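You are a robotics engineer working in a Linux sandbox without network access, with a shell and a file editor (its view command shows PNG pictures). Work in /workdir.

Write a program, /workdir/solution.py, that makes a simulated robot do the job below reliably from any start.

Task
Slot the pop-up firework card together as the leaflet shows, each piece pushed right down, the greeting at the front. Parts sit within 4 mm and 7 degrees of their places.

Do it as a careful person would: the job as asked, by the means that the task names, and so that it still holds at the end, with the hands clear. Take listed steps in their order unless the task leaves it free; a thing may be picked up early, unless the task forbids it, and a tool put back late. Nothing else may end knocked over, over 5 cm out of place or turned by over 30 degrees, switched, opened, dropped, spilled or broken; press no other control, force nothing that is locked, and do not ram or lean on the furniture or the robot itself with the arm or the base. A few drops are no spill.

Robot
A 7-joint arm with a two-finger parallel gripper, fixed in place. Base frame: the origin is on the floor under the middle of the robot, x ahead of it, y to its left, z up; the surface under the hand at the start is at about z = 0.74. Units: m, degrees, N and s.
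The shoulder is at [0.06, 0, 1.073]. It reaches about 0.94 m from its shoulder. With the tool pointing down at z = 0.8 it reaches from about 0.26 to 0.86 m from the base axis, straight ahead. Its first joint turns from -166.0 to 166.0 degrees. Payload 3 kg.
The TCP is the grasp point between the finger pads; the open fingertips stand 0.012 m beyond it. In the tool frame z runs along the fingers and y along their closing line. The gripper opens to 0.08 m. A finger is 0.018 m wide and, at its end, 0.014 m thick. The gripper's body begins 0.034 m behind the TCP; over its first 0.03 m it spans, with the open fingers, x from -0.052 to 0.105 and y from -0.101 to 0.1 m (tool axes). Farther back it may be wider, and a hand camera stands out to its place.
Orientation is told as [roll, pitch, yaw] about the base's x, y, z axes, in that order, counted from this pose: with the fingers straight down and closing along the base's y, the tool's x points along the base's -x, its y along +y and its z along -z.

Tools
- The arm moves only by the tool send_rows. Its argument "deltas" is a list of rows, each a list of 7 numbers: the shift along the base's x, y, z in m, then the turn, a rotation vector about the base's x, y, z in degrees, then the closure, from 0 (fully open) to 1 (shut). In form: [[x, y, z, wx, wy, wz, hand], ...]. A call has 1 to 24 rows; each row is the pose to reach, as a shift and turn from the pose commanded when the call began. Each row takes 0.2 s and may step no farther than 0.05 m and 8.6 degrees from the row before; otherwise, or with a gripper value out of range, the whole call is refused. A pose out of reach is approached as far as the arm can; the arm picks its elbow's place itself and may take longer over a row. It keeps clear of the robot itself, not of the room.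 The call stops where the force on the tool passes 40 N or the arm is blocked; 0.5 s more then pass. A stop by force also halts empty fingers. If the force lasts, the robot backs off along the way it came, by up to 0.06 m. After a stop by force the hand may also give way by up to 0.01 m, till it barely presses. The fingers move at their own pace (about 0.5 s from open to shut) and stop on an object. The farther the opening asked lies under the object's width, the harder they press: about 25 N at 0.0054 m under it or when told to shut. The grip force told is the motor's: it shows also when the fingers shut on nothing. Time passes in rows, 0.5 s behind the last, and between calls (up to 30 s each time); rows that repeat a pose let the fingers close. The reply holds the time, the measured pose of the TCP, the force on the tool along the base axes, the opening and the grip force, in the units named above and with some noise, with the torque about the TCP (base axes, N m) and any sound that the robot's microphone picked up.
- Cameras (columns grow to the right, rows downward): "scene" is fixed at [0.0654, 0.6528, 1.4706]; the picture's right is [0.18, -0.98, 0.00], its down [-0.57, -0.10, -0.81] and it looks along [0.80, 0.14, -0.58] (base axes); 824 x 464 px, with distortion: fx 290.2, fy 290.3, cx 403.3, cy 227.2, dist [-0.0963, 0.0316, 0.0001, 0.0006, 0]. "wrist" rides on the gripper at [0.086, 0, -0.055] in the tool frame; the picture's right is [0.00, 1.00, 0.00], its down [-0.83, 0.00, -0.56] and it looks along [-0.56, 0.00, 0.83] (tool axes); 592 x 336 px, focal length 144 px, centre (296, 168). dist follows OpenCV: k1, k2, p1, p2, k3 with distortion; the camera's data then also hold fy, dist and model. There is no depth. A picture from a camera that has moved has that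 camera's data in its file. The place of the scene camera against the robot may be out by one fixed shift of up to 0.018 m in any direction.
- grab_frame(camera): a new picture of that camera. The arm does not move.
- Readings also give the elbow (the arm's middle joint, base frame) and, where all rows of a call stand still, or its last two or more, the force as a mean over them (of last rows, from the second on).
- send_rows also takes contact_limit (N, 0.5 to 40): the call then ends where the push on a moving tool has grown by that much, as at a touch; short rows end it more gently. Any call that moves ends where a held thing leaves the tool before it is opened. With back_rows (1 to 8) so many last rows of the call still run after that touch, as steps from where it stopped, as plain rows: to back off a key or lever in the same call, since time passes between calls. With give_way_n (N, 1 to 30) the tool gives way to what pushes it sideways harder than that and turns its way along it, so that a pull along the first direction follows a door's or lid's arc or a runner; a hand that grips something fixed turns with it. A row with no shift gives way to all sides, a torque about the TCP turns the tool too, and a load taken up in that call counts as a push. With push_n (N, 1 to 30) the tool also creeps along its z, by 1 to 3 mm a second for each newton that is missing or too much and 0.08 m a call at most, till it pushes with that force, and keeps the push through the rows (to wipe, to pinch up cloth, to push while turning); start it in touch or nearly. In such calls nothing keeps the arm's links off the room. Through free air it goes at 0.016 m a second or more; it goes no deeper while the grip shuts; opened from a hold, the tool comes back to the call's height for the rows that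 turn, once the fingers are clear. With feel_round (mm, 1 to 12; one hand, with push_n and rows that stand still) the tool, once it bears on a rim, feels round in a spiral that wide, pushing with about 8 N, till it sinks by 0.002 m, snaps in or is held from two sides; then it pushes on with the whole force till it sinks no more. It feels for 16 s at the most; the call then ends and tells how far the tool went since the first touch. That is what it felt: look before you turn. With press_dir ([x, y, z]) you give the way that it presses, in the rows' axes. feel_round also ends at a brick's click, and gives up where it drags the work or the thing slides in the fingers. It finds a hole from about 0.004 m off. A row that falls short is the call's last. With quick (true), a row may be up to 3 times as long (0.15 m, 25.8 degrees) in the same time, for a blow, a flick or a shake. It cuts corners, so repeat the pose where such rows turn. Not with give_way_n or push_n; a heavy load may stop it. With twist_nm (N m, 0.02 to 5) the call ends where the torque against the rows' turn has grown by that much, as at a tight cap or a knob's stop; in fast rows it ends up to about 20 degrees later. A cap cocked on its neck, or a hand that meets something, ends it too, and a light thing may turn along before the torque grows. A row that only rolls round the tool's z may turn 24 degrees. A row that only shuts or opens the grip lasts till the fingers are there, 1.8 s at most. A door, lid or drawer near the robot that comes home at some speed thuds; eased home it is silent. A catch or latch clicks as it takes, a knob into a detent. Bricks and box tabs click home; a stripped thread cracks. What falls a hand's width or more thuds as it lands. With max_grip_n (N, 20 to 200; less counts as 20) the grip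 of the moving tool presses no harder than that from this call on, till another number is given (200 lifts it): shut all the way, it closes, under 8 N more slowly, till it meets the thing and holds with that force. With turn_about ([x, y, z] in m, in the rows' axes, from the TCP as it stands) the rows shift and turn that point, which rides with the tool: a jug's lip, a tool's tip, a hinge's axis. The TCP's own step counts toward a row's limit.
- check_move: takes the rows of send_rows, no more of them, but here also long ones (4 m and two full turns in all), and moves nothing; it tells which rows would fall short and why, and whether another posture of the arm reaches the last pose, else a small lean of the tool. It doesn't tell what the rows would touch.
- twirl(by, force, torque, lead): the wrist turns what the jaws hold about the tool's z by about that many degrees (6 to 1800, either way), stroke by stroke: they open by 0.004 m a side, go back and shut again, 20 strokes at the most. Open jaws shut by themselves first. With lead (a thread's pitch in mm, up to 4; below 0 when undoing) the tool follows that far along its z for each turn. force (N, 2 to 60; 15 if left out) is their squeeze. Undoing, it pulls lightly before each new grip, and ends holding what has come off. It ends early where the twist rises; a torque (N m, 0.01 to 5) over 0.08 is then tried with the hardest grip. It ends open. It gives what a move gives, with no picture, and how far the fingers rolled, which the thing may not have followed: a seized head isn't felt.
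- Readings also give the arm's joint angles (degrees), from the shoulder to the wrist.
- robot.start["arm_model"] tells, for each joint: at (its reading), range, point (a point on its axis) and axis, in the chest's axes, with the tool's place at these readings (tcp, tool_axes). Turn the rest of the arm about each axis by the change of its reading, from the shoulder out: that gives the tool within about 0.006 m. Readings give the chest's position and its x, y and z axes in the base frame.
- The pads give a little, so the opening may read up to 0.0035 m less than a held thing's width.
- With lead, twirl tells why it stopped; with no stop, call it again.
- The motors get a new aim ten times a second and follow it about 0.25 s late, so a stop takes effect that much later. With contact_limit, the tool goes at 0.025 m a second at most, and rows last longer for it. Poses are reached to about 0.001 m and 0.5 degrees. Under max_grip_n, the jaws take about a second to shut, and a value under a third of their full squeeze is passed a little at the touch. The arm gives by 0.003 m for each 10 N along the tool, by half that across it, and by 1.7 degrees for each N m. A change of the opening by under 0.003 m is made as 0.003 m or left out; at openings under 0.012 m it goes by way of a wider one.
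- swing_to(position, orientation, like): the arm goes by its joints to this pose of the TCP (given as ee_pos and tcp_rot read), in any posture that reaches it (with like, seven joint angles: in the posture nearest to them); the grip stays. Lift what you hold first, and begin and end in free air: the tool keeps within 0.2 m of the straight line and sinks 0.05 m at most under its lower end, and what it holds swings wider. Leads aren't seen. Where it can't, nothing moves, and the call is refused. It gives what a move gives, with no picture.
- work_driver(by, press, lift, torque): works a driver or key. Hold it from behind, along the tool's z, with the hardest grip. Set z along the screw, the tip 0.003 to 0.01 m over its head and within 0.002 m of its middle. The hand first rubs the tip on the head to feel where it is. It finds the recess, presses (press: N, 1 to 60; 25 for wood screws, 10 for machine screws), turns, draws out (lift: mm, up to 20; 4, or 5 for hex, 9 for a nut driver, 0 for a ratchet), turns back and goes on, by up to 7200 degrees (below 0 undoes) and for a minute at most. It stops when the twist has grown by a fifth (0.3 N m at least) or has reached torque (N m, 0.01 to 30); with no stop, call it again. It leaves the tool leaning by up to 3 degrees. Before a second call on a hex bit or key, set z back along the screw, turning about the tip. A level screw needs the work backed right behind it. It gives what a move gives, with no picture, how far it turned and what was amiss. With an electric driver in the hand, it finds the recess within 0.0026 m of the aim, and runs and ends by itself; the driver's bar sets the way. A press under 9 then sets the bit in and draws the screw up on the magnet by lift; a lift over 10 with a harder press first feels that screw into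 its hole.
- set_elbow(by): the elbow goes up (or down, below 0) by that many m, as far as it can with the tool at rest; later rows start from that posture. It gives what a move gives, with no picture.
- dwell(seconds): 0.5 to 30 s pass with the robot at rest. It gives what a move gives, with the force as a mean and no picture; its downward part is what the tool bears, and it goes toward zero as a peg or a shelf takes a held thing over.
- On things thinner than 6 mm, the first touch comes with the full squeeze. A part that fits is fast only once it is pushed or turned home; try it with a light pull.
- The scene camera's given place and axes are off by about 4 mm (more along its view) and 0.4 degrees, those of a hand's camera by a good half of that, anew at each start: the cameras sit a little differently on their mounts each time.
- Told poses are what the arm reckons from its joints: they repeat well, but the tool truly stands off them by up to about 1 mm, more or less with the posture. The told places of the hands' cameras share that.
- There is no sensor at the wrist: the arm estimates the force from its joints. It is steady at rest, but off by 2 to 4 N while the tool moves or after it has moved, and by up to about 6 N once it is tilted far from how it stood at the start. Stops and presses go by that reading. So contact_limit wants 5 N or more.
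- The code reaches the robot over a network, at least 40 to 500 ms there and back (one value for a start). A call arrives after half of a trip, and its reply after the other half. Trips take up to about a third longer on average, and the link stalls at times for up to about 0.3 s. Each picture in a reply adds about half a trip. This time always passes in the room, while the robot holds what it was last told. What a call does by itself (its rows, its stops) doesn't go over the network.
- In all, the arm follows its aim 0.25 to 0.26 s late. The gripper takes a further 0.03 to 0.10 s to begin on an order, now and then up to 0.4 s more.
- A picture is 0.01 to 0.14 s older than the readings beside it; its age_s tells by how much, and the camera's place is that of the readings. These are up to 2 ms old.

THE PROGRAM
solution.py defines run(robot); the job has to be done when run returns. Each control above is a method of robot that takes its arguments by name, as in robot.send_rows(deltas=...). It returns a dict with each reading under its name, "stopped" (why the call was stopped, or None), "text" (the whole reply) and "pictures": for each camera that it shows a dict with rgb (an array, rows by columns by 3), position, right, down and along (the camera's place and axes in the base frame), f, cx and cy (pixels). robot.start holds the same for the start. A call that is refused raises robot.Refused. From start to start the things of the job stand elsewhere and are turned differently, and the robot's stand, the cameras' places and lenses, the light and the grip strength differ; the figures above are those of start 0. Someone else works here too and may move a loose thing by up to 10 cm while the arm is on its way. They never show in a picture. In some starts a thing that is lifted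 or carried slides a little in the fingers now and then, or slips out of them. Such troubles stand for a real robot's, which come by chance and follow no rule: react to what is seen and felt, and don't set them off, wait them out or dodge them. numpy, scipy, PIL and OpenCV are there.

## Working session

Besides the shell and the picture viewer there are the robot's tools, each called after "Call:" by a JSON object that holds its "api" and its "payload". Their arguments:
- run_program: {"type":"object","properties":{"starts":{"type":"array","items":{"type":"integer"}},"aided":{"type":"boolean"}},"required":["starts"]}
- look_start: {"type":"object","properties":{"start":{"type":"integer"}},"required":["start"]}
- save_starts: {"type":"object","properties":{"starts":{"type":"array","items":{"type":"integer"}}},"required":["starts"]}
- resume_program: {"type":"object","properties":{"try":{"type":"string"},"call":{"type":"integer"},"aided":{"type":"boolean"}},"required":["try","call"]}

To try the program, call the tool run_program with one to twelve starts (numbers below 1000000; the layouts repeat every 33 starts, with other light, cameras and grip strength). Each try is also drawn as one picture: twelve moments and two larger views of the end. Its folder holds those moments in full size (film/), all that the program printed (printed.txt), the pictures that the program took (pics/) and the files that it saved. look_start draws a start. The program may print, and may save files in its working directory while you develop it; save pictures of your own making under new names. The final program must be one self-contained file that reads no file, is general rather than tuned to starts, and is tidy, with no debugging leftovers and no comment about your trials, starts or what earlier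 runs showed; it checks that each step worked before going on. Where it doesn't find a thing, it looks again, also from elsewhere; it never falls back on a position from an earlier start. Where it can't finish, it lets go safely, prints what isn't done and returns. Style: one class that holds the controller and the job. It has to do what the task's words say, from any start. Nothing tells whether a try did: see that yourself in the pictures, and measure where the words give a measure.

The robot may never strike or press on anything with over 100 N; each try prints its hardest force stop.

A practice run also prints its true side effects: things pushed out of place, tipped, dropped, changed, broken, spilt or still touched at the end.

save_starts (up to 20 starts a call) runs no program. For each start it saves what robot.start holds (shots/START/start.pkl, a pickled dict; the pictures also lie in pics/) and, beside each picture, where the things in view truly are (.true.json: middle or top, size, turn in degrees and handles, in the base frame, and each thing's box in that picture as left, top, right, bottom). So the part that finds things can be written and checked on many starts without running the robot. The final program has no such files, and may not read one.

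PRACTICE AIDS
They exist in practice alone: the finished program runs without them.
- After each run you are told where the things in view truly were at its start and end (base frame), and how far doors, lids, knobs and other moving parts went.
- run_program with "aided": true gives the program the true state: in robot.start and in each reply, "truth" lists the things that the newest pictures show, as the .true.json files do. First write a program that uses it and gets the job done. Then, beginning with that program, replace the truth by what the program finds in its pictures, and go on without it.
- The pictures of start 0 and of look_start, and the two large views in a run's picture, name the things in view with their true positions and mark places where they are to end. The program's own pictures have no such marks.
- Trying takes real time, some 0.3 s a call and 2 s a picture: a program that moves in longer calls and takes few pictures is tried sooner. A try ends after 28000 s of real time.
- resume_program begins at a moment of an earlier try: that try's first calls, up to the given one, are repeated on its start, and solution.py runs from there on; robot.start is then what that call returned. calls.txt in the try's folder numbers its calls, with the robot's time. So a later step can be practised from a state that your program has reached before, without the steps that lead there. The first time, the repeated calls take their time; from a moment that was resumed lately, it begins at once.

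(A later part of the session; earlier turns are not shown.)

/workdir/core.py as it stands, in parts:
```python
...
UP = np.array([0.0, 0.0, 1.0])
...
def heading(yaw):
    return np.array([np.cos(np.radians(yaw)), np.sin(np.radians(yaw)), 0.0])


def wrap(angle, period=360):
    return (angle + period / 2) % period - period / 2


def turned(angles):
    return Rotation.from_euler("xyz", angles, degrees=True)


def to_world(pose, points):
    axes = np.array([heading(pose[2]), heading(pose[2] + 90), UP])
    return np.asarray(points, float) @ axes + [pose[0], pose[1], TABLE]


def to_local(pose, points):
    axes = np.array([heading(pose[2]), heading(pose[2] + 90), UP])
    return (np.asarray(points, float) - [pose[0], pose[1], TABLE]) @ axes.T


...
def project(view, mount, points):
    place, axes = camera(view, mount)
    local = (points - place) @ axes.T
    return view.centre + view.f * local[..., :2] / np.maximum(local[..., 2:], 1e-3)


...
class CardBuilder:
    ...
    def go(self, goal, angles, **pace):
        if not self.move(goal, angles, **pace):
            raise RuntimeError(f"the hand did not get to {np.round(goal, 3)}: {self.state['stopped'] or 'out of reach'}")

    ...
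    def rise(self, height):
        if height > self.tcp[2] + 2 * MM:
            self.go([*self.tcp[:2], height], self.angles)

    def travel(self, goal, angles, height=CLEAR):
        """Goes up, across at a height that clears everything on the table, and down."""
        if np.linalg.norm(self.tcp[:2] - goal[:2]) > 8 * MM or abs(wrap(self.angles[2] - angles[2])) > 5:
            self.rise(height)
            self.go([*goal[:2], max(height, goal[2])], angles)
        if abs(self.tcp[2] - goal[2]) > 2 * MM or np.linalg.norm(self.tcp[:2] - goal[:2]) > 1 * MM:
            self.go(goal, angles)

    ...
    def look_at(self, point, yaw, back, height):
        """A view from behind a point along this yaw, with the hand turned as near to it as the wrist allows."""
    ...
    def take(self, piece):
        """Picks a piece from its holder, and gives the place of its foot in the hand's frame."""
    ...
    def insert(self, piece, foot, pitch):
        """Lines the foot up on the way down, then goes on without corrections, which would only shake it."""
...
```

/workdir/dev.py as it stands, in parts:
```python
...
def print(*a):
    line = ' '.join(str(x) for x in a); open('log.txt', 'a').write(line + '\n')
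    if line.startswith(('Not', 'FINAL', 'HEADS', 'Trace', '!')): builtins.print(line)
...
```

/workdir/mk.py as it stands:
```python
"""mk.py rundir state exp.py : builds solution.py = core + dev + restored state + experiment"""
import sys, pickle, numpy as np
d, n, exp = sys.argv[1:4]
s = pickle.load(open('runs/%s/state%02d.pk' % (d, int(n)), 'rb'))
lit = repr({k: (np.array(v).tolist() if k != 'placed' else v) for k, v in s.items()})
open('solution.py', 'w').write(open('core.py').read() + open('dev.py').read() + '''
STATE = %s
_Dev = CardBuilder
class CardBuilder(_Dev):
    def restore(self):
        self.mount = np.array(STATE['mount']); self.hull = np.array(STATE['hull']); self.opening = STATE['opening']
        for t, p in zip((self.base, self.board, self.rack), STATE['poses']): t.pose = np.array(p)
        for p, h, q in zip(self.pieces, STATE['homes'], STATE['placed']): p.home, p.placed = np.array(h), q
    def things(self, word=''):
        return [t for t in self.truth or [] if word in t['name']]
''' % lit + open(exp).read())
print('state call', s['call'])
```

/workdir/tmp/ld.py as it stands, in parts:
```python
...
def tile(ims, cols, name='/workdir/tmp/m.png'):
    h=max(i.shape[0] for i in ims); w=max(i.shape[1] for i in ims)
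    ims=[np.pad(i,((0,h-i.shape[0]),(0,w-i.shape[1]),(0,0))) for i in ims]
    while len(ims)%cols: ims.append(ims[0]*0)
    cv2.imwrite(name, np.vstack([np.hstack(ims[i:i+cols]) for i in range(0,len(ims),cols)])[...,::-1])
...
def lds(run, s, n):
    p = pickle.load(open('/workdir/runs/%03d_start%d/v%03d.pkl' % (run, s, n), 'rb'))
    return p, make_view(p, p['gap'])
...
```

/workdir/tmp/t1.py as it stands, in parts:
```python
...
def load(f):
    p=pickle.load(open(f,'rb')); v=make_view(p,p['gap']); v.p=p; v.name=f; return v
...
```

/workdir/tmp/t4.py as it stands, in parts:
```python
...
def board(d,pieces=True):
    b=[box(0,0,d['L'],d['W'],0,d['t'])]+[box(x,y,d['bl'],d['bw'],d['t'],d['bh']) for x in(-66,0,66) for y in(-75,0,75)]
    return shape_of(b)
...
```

Call:
{"api": "resume_program", "payload": {"try": "016_start5", "call": 282, "aided": true}}

```text
start 5: the program ran to its end; ended at 451 s after 11 calls; force stops 0; side effects: none; picture: runs/018_start5/film.png
truly, at the start (base frame, m): pop-up card base middle [0.702, 0.354, 0.765], turned 170.0 degrees; slotted card strut middle [0.815, 0.199, 0.763], turned 23.0 degrees; slotted card strut middle [0.838, 0.143, 0.763], turned 23.0 degrees; slotted card strut middle [0.861, 0.088, 0.763], turned 23.0 degrees; short firework cut-out middle [0.449, 0.457, 0.781], turned -37.0 degrees; short firework cut-out middle [0.502, 0.417, 0.781], turned -37.0 degrees; short firework cut-out middle [0.397, 0.497, 0.781], turned -37.0 degrees; medium firework cut-out middle [0.547, 0.477, 0.794], turned -37.0 degrees; medium firework cut-out middle [0.442, 0.557, 0.794], turned -37.0 degrees; medium firework cut-out middle [0.495, 0.517, 0.794], turned -37.0 degrees; tall firework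 cut-out middle [0.489, 0.618, 0.807], turned -37.0 degrees; tall firework cut-out middle [0.594, 0.538, 0.807], turned -37.0 degrees; tall firework cut-out middle [0.541, 0.578, 0.807], turned -37.0 degrees; night sky backdrop middle [0.951, 0.191, 0.818], turned -67.0 degrees
truly, at the end (base frame, m): short firework cut-out middle [0.351, 0.486, 0.75], turned -87.0 degrees; medium firework cut-out middle [0.547, 0.477, 0.794], turned -37.0 degrees; medium firework cut-out middle [0.442, 0.557, 0.794], turned -37.0 degrees; medium firework cut-out middle [0.495, 0.517, 0.794], turned -37.0 degrees; tall firework cut-out middle [0.489, 0.618, 0.807], turned -37.0 degrees; tall firework cut-out middle [0.594, 0.538, 0.807], turned -37.0 degrees; tall firework cut-out middle [0.541, 0.578, 0.807], turned -37.0 degrees; night sky backdrop middle [0.918, 0.191, 0.818], turned -67.0 degrees; cut-out board middle [0.495, 0.517, 0.751], turned -37.0 degrees; yellow baby t-shirt middle [0.284, 0.795, 0.748], its own corners (two of the hem, then the upper outer ends) [[0.178, 0.766, 0.742], [0.183, 0.761, 0.755], [0.189, 0.867, 0.745], [0.193, 0.879, 0.749]], the middle of its top edge [0.285, 0.686, 0.761], 32% lying open
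! clock: 432.5
ee_pos: [0.398, 0.4972, 0.9648]
tcp_rot: [-0.2, -0.1, 142.6]
wrist_force: [-1.3, -0.5, -0.8]
moment: [-0.13, 0.01, 0.1]
finger_gap: 0.0
finger_force: 26.0
joint angles: [25.0, 18.5, 32.6, 113.9, -12.6, 50.8, -78.4]
elbow: [0.192, 0.111, 1.3511]
joints allow a turn about the tool's z of: [200.0, -160.0]
chest position: [0.0, 0.0001, 1.0731]
chest axes: [[1.0, 0.0, 0.0], [0.0, 1.0, 0.0], [0.0, 0.0, 1.0]]
stopped in row 5: the held thing left the tool; the commanded pose is now the measured one
! [{'name': 'short firework cut-out', 'centre': [0.351, 0.486, 0.75], 'size': [0.035, 0.003, 0.064], 'yaw': -87.0, 'tilt': 102, 'foot_top_z': [0.738, 0.762]}]
! [{'name': 'short firework cut-out', 'centre': [0.351, 0.486, 0.75], 'size': [0.035, 0.003, 0.064], 'yaw': -87.0, 'tilt': 102, 'foot_top_z': [0.738, 0.762]}]
! [{'name': 'short firework cut-out', 'centre': [0.351, 0.486, 0.75], 'size': [0.035, 0.003, 0.064], 'yaw': -87.0, 'tilt': 102, 'foot_top_z': [0.738, 0.762]}]
```

```bash
cd /workdir && python3 - <<'E'
import sys; sys.path.insert(0,'tmp')
from ld import *
ims=[]
for n in range(3):
    p,v=lds(18,5,n)
    ims.append(cv2.resize(p['rgb'][:300,130:470],None,fx=2,fy=2,interpolation=cv2.INTER_CUBIC))
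p,v=lds(18,5,2)
u=project(v,p['mount'],np.array([0.351,0.486,0.75])).astype(int)
ims.append(cv2.resize(p['rgb'][max(u[1]-50,0):u[1]+50,u[0]-56:u[0]+57],None,fx=6,fy=6,interpolation=cv2.INTER_CUBIC))
tile(ims,2)
import json
print(json.dumps(pickle.load(open('shots/1/start.pkl','rb'))['arm_model']))
E
```

```text
{"at": [64.68, -17.93, 1.28, 146.56, 0.44, 51.35, 65.56], "range": [[-164.0, 164.0], [-99.0, 99.0], [-164.0, 164.0], [6.0, 174.0], [-164.0, 164.0], [-33.0, 179.0], [-209.0, 119.0]], "point": [[0.06, 0.0, 0.0], [0.06, 0.0, 0.0], [0.0184, -0.0879, 0.3007], [0.0503, -0.0162, 0.326], [0.1949, 0.3041, 0.1507], [0.1949, 0.3041, 0.1507], [0.2313, 0.3842, 0.0437]], "axis": [[0.0, 0.0, 1.0], [-0.9039, 0.4277, 0.0], [-0.1317, -0.2783, 0.9514], [-0.9128, 0.4083, -0.0069], [0.3229, 0.7113, -0.6244], [-0.9108, 0.4128, -0.0008], [0.0008, -0.0002, -1.0]], "slides": [false, false, false, false, false, false, false], "tcp": [0.2314, 0.3842, -0.0563], "tool_axes": [[-1.0, -0.0011, -0.0008], [-0.0011, 1.0, -0.0002], [0.0008, -0.0002, -1.0]]}
```

View /workdir/tmp/m.png

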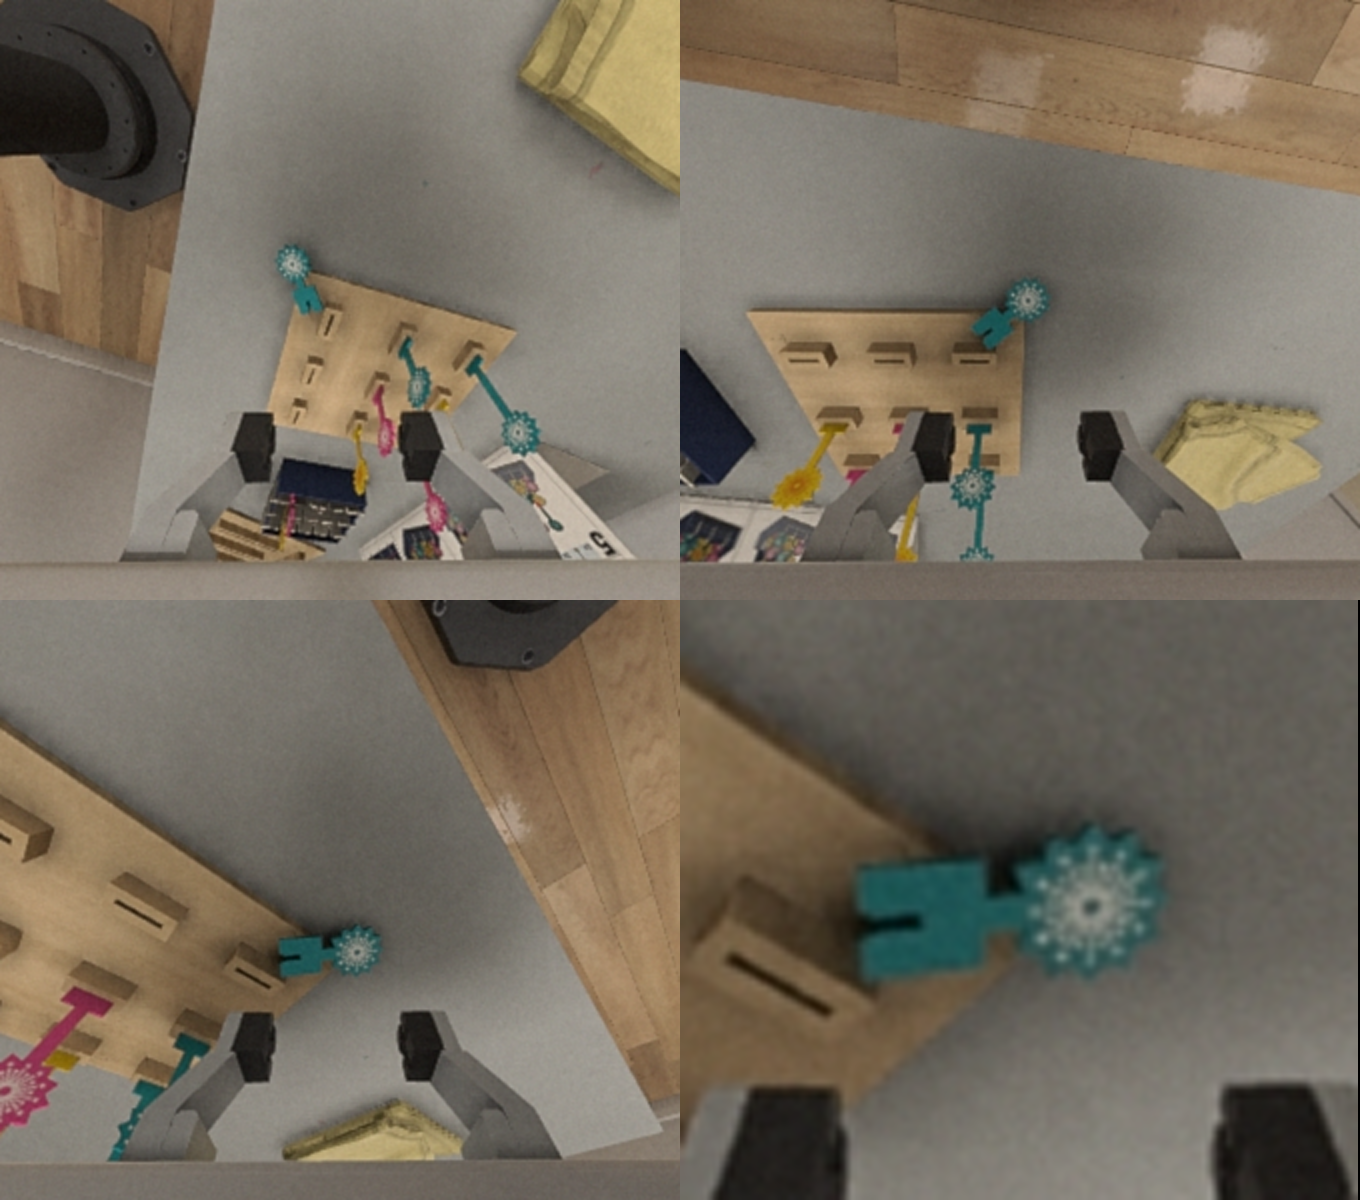

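```bash
cd /workdir && cat > tmp/e2.py <<'E'
    def build(self):
        self.restore(); self.opening = 0.03
        Y = self.board.pose[2]
        for turn, roll in ((180, -90), (0, 90)):
            self.travel(to_world(self.board.pose, [0, -0.2, 0.23]), (0, 0, Y + turn))
            for x in (-0.2, -0.1, 0.0, 0.1, 0.2, 0.3, 0.4):
                P = [(to_world(self.board.pose, [x, -0.25, 0.2]), 0), (to_world(self.board.pose, [x, -0.25, 0.17]), roll / 2), (to_world(self.board.pose, [x, -0.25, 0.14]), roll),
                     (to_world(self.board.pose, [x, -0.25, 0.0]), roll), (to_world(self.board.pose, [x, -0.2, 0.0]), roll)]
                rows = [[*map(float, p - self.tcp), *map(float, (turned((r, 0, Y + turn)) * turned(self.angles).inv()).as_rotvec(degrees=True)), 0.5] for p, r in P]
                o = self.robot.check_move(deltas=rows)
                print('!', turn, x, o['text'][:330].replace('\n', ' '), [k for k in o if x == 0 and turn == 0])
E
python3 mk.py 016_start5 5 tmp/e2.py
```

```text
state call 272
```

Call:
{"api": "resume_program", "payload": {"try": "016_start5", "call": 282}}

```text
start 5: the program ran to its end; ended at 447 s after 17 calls; force stops 0; side effects: none; picture: runs/019_start5/film.png
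truly, at the start (base frame, m): pop-up card base middle [0.702, 0.354, 0.765], turned 170.0 degrees; slotted card strut middle [0.815, 0.199, 0.763], turned 23.0 degrees; slotted card strut middle [0.838, 0.143, 0.763], turned 23.0 degrees; slotted card strut middle [0.861, 0.088, 0.763], turned 23.0 degrees; short firework cut-out middle [0.449, 0.457, 0.781], turned -37.0 degrees; short firework cut-out middle [0.502, 0.417, 0.781], turned -37.0 degrees; short firework cut-out middle [0.397, 0.497, 0.781], turned -37.0 degrees; medium firework cut-out middle [0.547, 0.477, 0.794], turned -37.0 degrees; medium firework cut-out middle [0.442, 0.557, 0.794], turned -37.0 degrees; medium firework cut-out middle [0.495, 0.517, 0.794], turned -37.0 degrees; tall firework cut-out middle [0.489, 0.618, 0.807], turned -37.0 degrees; tall firework cut-out middle [0.594, 0.538, 0.807], turned -37.0 degrees; tall firework cut-out middle [0.541, 0.578, 0.807], turned -37.0 degrees; night sky backdrop middle [0.951, 0.191, 0.818], turned -67.0 degrees
truly, at the end (base frame, m): pop-up card base middle [0.689, 0.36, 0.765], turned -38.0 degrees; slotted card strut middle [0.657, 0.385, 0.776], turned 53.0 degrees; slotted card strut middle [0.689, 0.361, 0.776], turned 52.0 degrees; slotted card strut middle [0.72, 0.336, 0.776], turned 52.0 degrees; short firework cut-out middle [0.634, 0.354, 0.798], turned -37.0 degrees; short firework cut-out middle [0.665, 0.33, 0.798], turned -38.0 degrees; short firework cut-out middle [0.393, 0.479, 0.781], turned -37.0 degrees; medium firework cut-out middle [0.547, 0.477, 0.794], turned -37.0 degrees; medium firework cut-out middle [0.442, 0.557, 0.794], turned -37.0 degrees; medium firework cut-out middle [0.495, 0.517, 0.794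], turned -37.0 degrees; tall firework cut-out middle [0.489, 0.618, 0.807], turned -37.0 degrees; tall firework cut-out middle [0.594, 0.538, 0.807], turned -37.0 degrees; tall firework cut-out middle [0.541, 0.578, 0.807], turned -37.0 degrees; night sky backdrop middle [0.918, 0.191, 0.818], turned -67.0 degrees; cut-out board middle [0.495, 0.517, 0.751], turned -37.0 degrees
! 180 -0.2 would fall short: row 4 (row 4: the arm would meet the robot's body; short by 0.032 m and 0.0 degrees; another posture of the arm reaches the last pose) []
! 180 -0.1 would fall short: row 4, 5 (row 4: the arm would meet the robot's body; short by 0.045 m and 0.0 degrees; no clear posture reaches the last pose from here; it does with the tool turned by [-8.0, 6.0, -11.0] degrees about the base axes) []
! 180 0.0 would fall short: row 3, 4, 5 (row 3: the arm would meet the robot's body; short by 0.03 m and 44.0 degrees; another posture of the arm reaches the last pose) []
! 180 0.1 would fall short: row 3, 4, 5 (row 3: joint 5, 7 at its end (1 is at the shoulder); short by 0.016 m and 23.0 degrees; another posture of the arm reaches the last pose) []
! 180 0.2 would fall short: row 3, 4, 5 (row 3: joint 5, 7 at its end (1 is at the shoulder); short by 0.013 m and 17.0 degrees; another posture of the arm reaches the last pose) []
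! 180 0.3 would fall short: row 4, 5 (row 4: joint 2, 6 at its end (1 is at the shoulder); short by 0.072 m and 1.0 degrees; another posture of the arm reaches the last pose) []
! 180 0.4 would fall short: row 3, 4, 5 (row 3: joint 2, 7 at its end (1 is at the shoulder); short by 0.004 m and 5.0 degrees; another posture of the arm reaches the last pose) []
! 0 -0.2 would fall short: row 3, 4, 5 (row 3: the arm would meet the robot's body; short by 0.031 m and 46.0 degrees; another posture of the arm reaches the last pose) []
! 0 -0.1 would fall short: row 2, 3, 4, 5 (row 2: joint 6 at its end (1 is at the shoulder); short by 0.004 m and 5.0 degrees; no clear posture reaches the last pose from here; it does with the tool turned by [-12.0, 9.0, 0.0] degrees about the base axes) []
! 0 0.0 would fall short: row 3, 4, 5 (row 3: joint 5 at its end (1 is at the shoulder); short by 0.022 m and 32.0 degrees; another posture of the arm reaches the last pose) ['stopped', 'text', 'would fall short', 'pictures']
! 0 0.1 every row is in reach []
! 0 0.2 every row is in reach []
! 0 0.3 every row is in reach []
! 0 0.4 every row is in reach []
```

```bash
cd /workdir && cat > tmp/e3.py <<'E'
    def build(self):
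        self.restore()
        spots = [(-0.16, -0.09), (-0.16, 0.0), (-0.16, 0.09), (-0.21, -0.09), (-0.21, 0.0), (-0.21, 0.09), (0.0, -0.04), (0.0, 0.04), (0.05, -0.1)]
        for piece, (x, y) in zip(self.cutouts, spots):
            foot = self.take(piece)
            Y = self.board.pose[2]
            hi = 0.89 - foot[2]
            p = to_world(self.board.pose, [x - 0.04, y, 0.031]) - foot[2] * UP
            self.travel(np.r_[p[:2], hi], (0, 0, Y + 180), hi)
            self.go(p, (0, 0, Y + 180))
            rows = [[*map(float, 0.02 * (i + 1) * heading(Y) + (i > 2) * (i - 2) * 0.02 * UP), 0, 0, 0, 1.0 if i < 1 else 0.9] for i in range(5)]
            self.state = self.robot.send_rows(deltas=rows); self.opening = 0.008
            self.rise(0.97); self.look_at(p, Y + 90, 0.0, 0.97)
            t = min(self.things(piece.name.split()[0]), key=lambda t: np.linalg.norm(np.array(t['centre'][:2]) - p[:2]))
            print('!', piece.name, (to_local(self.board.pose, t['centre']) * 1e3 - [x * 1e3, y * 1e3, 0]).round(0), round(wrap(t['yaw'] - Y)), t['tilt'])
        for turn in (0, 120, 240): self.look_at(to_world(self.board.pose, [-0.1, 0, 0]), Y + turn, 0.1, 0.97)
E
python3 mk.py 016_start1 3 tmp/e3.py
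```

```text
state call 160
```

Call:
{"api": "resume_program", "payload": {"try": "016_start1", "call": 160, "aided": true}}

```text
start 1: the program ran to its end; ended at 319 s after 42 calls; force stops 0; side effects: pu burst02 is still touched; picture: runs/020_start1/film.png
truly, at the start (base frame, m): pop-up card base middle [0.513, 0.348, 0.765], turned -117.0 degrees; slotted card strut middle [0.698, 0.258, 0.763], turned 21.0 degrees; slotted card strut middle [0.719, 0.202, 0.763], turned 21.0 degrees; slotted card strut middle [0.74, 0.146, 0.763], turned 21.0 degrees; short firework cut-out middle [0.297, 0.53, 0.781], turned -45.0 degrees; short firework cut-out middle [0.344, 0.484, 0.781], turned -45.0 degrees; short firework cut-out middle [0.25, 0.577, 0.781], turned -45.0 degrees; medium firework cut-out middle [0.397, 0.537, 0.794], turned -45.0 degrees; medium firework cut-out middle [0.303, 0.63, 0.794], turned -45.0 degrees; medium firework cut-out middle [0.35, 0.583, 0.794], turned -45.0 degrees; tall firework cut-out middle [0.358, 0.684, 0.807], turned -45.0 degrees; tall firework cut-out middle [0.451, 0.591, 0.807], turned -45.0 degrees; tall firework cut-out middle [0.404, 0.638, 0.807], turned -45.0 degrees; night sky backdrop middle [0.834, 0.245, 0.818], turned -69.0 degrees; cut-out board middle [0.35, 0.583, 0.751], turned -45.0 degrees
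truly, at the end (base frame, m): pop-up card base middle [0.514, 0.349, 0.765], turned -45.0 degrees; slotted card strut middle [0.485, 0.377, 0.776], turned 45.0 degrees; slotted card strut middle [0.514, 0.348, 0.776], turned 45.0 degrees; slotted card strut middle [0.543, 0.321, 0.776], turned 45.0 degrees; short firework cut-out middle [0.185, 0.62, 0.772], turned -45.0 degrees; short firework cut-out middle [0.224, 0.71, 0.772], turned -45.0 degrees; short firework cut-out middle [0.27, 0.775, 0.922], turned -45.0 degrees; medium firework cut-out middle [0.397, 0.537, 0.794], turned -45.0 degrees; medium firework cut-out middle [0.303, 0.63, 0.794], turned -45.0 degrees; medium firework cut-out middle [0.35, 0.583, 0.794], turned -45.0 degrees; tall firework cut-out middle [0.358, 0.685, 0.807], turned -45.0 degrees; tall firework cut-out middle [0.451, 0.591, 0.807], turned -45.0 degrees; night sky backdrop middle [0.834, 0.245, 0.818], turned -69.0 degrees; yellow baby t-shirt middle [0.143, 0.866, 0.748], its own corners (two of the hem, then the upper outer ends) [[0.037, 0.837, 0.742], [0.042, 0.831, 0.755], [0.047, 0.937, 0.745], [0.052, 0.95, 0.749]], the middle of its top edge [0.144, 0.757, 0.761], 32% lying open; cut-out board middle [0.35, 0.583, 0.751], turned -45.0 degrees
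! short pink cut-out [19. -1. 32.] 0 1
! short yellow cut-out [-17.   1.  32.] 0 0
Not finished: the hand did not get to [0.271 0.789 0.949]: out of reach.
```

```bash
cd /workdir && sed -i 's/spots = .*/spots = [(-0.17, -0.15), (-0.10, -0.15), (-0.03, -0.15), (0.04, -0.15), (0.11, -0.15), (0.18, -0.15), (0.0, -0.04), (-0.07, 0.04), (0.05, 0.04)]/' tmp/e3.py && python3 mk.py 017_start9 3 tmp/e3.py
```

```text
state call 145
```

Call:
{"api": "resume_program", "payload": {"try": "017_start9", "call": 145, "aided": true}}

```text
start 9: the program ran to its end; ended at 247 s after 43 calls; force stops 2, the hardest at 43 N; side effects: pu burst02 is still touched; picture: runs/021_start9/film.png
truly, at the start (base frame, m): pop-up card base middle [0.582, 0.296, 0.765], turned 100.0 degrees; slotted card strut middle [0.734, 0.209, 0.763], turned 31.0 degrees; slotted card strut middle [0.765, 0.158, 0.763], turned 31.0 degrees; slotted card strut middle [0.795, 0.106, 0.763], turned 31.0 degrees; short firework cut-out middle [0.362, 0.465, 0.781], turned -38.0 degrees; short firework cut-out middle [0.414, 0.424, 0.781], turned -38.0 degrees; short firework cut-out middle [0.311, 0.506, 0.781], turned -38.0 degrees; medium firework cut-out middle [0.461, 0.483, 0.794], turned -38.0 degrees; medium firework cut-out middle [0.357, 0.565, 0.794], turned -38.0 degrees; medium firework cut-out middle [0.409, 0.524, 0.794], turned -38.0 degrees; tall firework cut-out middle [0.404, 0.625, 0.807], turned -38.0 degrees; tall firework cut-out middle [0.508, 0.544, 0.807], turned -38.0 degrees; tall firework cut-out middle [0.456, 0.584, 0.807], turned -38.0 degrees; night sky backdrop middle [0.87, 0.22, 0.818], turned -59.0 degrees
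truly, at the end (base frame, m): short firework cut-out middle [0.171, 0.522, 0.772], turned -39.0 degrees; short firework cut-out middle [0.235, 0.424, 0.741], turned -38.0 degrees; short firework cut-out middle [0.261, 0.451, 0.835], turned -38.0 degrees; medium firework cut-out middle [0.357, 0.565, 0.794], turned -38.0 degrees; medium firework cut-out middle [0.409, 0.524, 0.794], turned -38.0 degrees; tall firework cut-out middle [0.405, 0.625, 0.807], turned -38.0 degrees; tall firework cut-out middle [0.508, 0.544, 0.807], turned -38.0 degrees; tall firework cut-out middle [0.456, 0.585, 0.807], turned -38.0 degrees; night sky backdrop middle [0.87, 0.22, 0.818], turned -59.0 degrees; cut-out board middle [0.409, 0.524, 0.751], turned -38.0 degrees; yellow baby t-shirt middle [0.214, 0.795, 0.748], its own corners (two of the hem, then the upper outer ends) [[0.108, 0.766, 0.742], [0.112, 0.761, 0.755], [0.118, 0.867, 0.745], [0.122, 0.879, 0.749]], the middle of its top edge [0.215, 0.686, 0.761], 32% lying open
! short pink cut-out [-15.   1.  32.] -1 0
! short yellow cut-out [-86.   1.  32.] -1 0
Not finished: the hand did not get to [0.261 0.449 0.83 ]: stopped in row 4: the force on the tool passed its limit at 43 N (the readings are from after the stop); the commanded pose is now the measured one.
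```

```bash
cd /workdir && ls shots | tr '\n' ' '; python3 - <<'E'
import json,glob,pickle,numpy as np
import sys; sys.path.insert(0,'.')
from core import *
for s in range(33):
    T=[]
    for f in sorted(glob.glob('shots/%d/pics/*.true.json'%s)): T+=json.load(open(f))['things']
    if not T: continue
    g=lambda w:[t for t in T if w in t['name']]
    r=lambda w:max([np.hypot(t['centre'][0]-0.06,t['centre'][1]) for t in g(w)] or [0])
    m=g('medium')
    if not m: print(s,'none'); continue
    c=np.mean(np.unique(np.array([t['centre'][:2] for t in m]),axis=0),0); pose=np.r_[c,m[0]['yaw']]
    loc=lambda w:(to_local(pose,g(w)[0]['centre'])[:2]*1e3).round(0) if g(w) else None
    print(s,'r %.3f %.3f %.3f bd %.3f'%(r('short'),r('medium'),r('tall'),r('backd')),'yaw',pose[2],'base',loc('base'),'bd',loc('backd'),'leaf',loc('leaflet'),'shirt',loc('shirt'),'shoulder',(to_local(pose,[0.06,0,0])[:2]*1e3).round(0), sorted({t['name'] for t in T}-{'pop-up card base','slotted card strut','short firework cut-out','medium firework cut-out','tall firework cut-out','night sky backdrop','cut-out board','strut board','pop-up card leaflet','yellow baby t-shirt'}))
E
```

```text
0 1 10 11 12 13 14 15 16 17 18 19 2 20 21 22 23 24 25 26 27 28 29 3 30 31 32 33 34 35 4 5 6 7 8 9 0 r 0.556 0.630 0.705 bd 0.827 yaw -45.0 base [299. -53.] bd [509.  75.] leaf None shirt None shoulder [  58. -618.] []
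1 r 0.607 0.675 0.746 bd 0.812 yaw -45.0 base [282. -51.] bd [581. 103.] leaf None shirt None shoulder [ 207. -618.] []
2 r 0.587 0.658 0.732 bd 0.770 yaw -43.0 base [244. -15.] bd [487.  62.] leaf None shirt None shoulder [ 141. -625.] []
3 r 0.605 0.675 0.748 bd 0.782 yaw -40.0 base [233.  10.] bd [549.  41.] leaf None shirt None shoulder [ 158. -636.] []
4 r 0.615 0.689 0.764 bd 0.846 yaw -41.0 base [222. -45.] bd [506.  35.] leaf None shirt None shoulder [  51. -678.] []
5 r 0.608 0.682 0.758 bd 0.911 yaw -37.0 base [264.  -5.] bd [561.  14.] leaf None shirt None shoulder [ -36. -674.] []
6 r 0.527 0.600 0.675 bd 0.776 yaw -38.0 base [290. -33.] bd [558.  22.] leaf [318. 291.] shirt None shoulder [  73. -583.] []
7 r 0.585 0.657 0.731 bd 0.804 yaw -46.0 base [317.  26.] bd [523.  70.] leaf None shirt None shoulder [ 125. -628.] []
8 r 0.582 0.645 0.711 bd 0.643 yaw -40.0 base [282.   5.] bd [506.  50.] leaf None shirt None shoulder [ 271. -549.] []
9 r 0.565 0.638 0.713 bd 0.839 yaw -38.0 base [277. -73.] bd [550.  44.] leaf None shirt None shoulder [  48. -628.] []
10 r 0.655 0.724 0.797 bd 0.837 yaw -44.0 base [216. -75.] bd [541.  89.] leaf None shirt None shoulder [ 199. -675.] []
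11 r 0.511 0.584 0.660 bd 0.789 yaw -42.0 base [270. -14.] bd [528.  41.] leaf None shirt [-335.   67.] shoulder [  36. -575.] []
12 r 0.587 0.657 0.729 bd 0.781 yaw -45.0 base [268. -43.] bd [504.  82.] leaf None shirt None shoulder [ 157. -618.] []
13 r 0.675 0.745 0.819 bd 0.847 yaw -90.0 base [225. -52.] bd [502.  77.] leaf None shirt None shoulder [ 176. -705.] []
14 r 0.564 0.637 0.712 bd 0.874 yaw -46.0 base [320.  40.] bd [530. 121.] leaf None shirt None shoulder [  70. -623.] []
15 r 0.575 0.647 0.721 bd 0.818 yaw -47.0 base [269. -58.] bd [487. 107.] leaf None shirt None shoulder [ 115. -621.] []
16 r 0.587 0.657 0.729 bd 0.810 yaw -45.0 base [248.  27.] bd [504. 115.] leaf None shirt None shoulder [ 157. -618.] []
17 r 0.605 0.675 0.748 bd 0.763 yaw -38.0 base [ 246. -102.] bd [517.  23.] leaf None shirt None shoulder [ 143. -642.] []
18 r 0.640 0.710 0.783 bd 0.827 yaw -45.0 base [295.  27.] bd [523.  81.] leaf None shirt None shoulder [ 174. -668.] []
19 r 0.580 0.651 0.725 bd 0.827 yaw -45.0 base [256. -53.] bd [532.  89.] leaf None shirt None shoulder [ 114. -625.] []
20 r 0.587 0.657 0.730 bd 0.843 yaw -47.0 base [257.  33.] bd [573. 112.] leaf None shirt [-323.   35.] shoulder [ 153. -620.] []
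21 r 0.592 0.657 0.726 bd 0.711 yaw -42.0 base [221. -74.] bd [511.  71.] leaf None shirt None shoulder [ 234. -584.] []
22 r 0.585 0.657 0.731 bd 0.835 yaw -46.0 base [306.  17.] bd [533.  99.] leaf None shirt None shoulder [ 124. -629.] []
23 r 0.545 0.614 0.686 bd 0.791 yaw -46.0 base [246.  17.] bd [551. 115.] leaf None shirt None shoulder [ 159. -572.] []
24 r 0.625 0.697 0.773 bd 0.857 yaw -42.0 base [248. -72.] bd [535.  70.] leaf None shirt None shoulder [ 110. -675.] []
25 r 0.543 0.611 0.683 bd 0.755 yaw -46.0 base [246. -34.] bd [474. 120.] leaf None shirt None shoulder [ 162. -567.] []
26 r 0.569 0.641 0.716 bd 0.824 yaw -45.0 base [261. -10.] bd [477. 119.] leaf None shirt None shoulder [ 107. -618.] []
27 r 0.587 0.657 0.729 bd 0.790 yaw -45.0 base [240.  18.] bd [478. 104.] leaf None shirt None shoulder [ 157. -618.] []
28 r 0.636 0.708 0.782 bd 0.839 yaw -46.0 base [248. -15.] bd [507.  74.] leaf None shirt None shoulder [ 135. -678.] []
29 r 0.599 0.672 0.748 bd 0.873 yaw -87.0 base [255. -94.] bd [555.  48.] leaf None shirt None shoulder [  48. -662.] []
30 r 0.652 0.722 0.795 bd 0.852 yaw -43.0 base [280. -38.] bd [570.  83.] leaf None shirt None shoulder [ 185. -677.] []
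31 r 0.601 0.666 0.734 bd 0.709 yaw -43.0 base [224. -35.] bd [531.  69.] leaf None shirt None shoulder [ 254. -584.] []
32 r 0.621 0.689 0.761 bd 0.769 yaw -42.0 base [241.  19.] bd [546.  44.] leaf None shirt None shoulder [ 193. -639.] []
```

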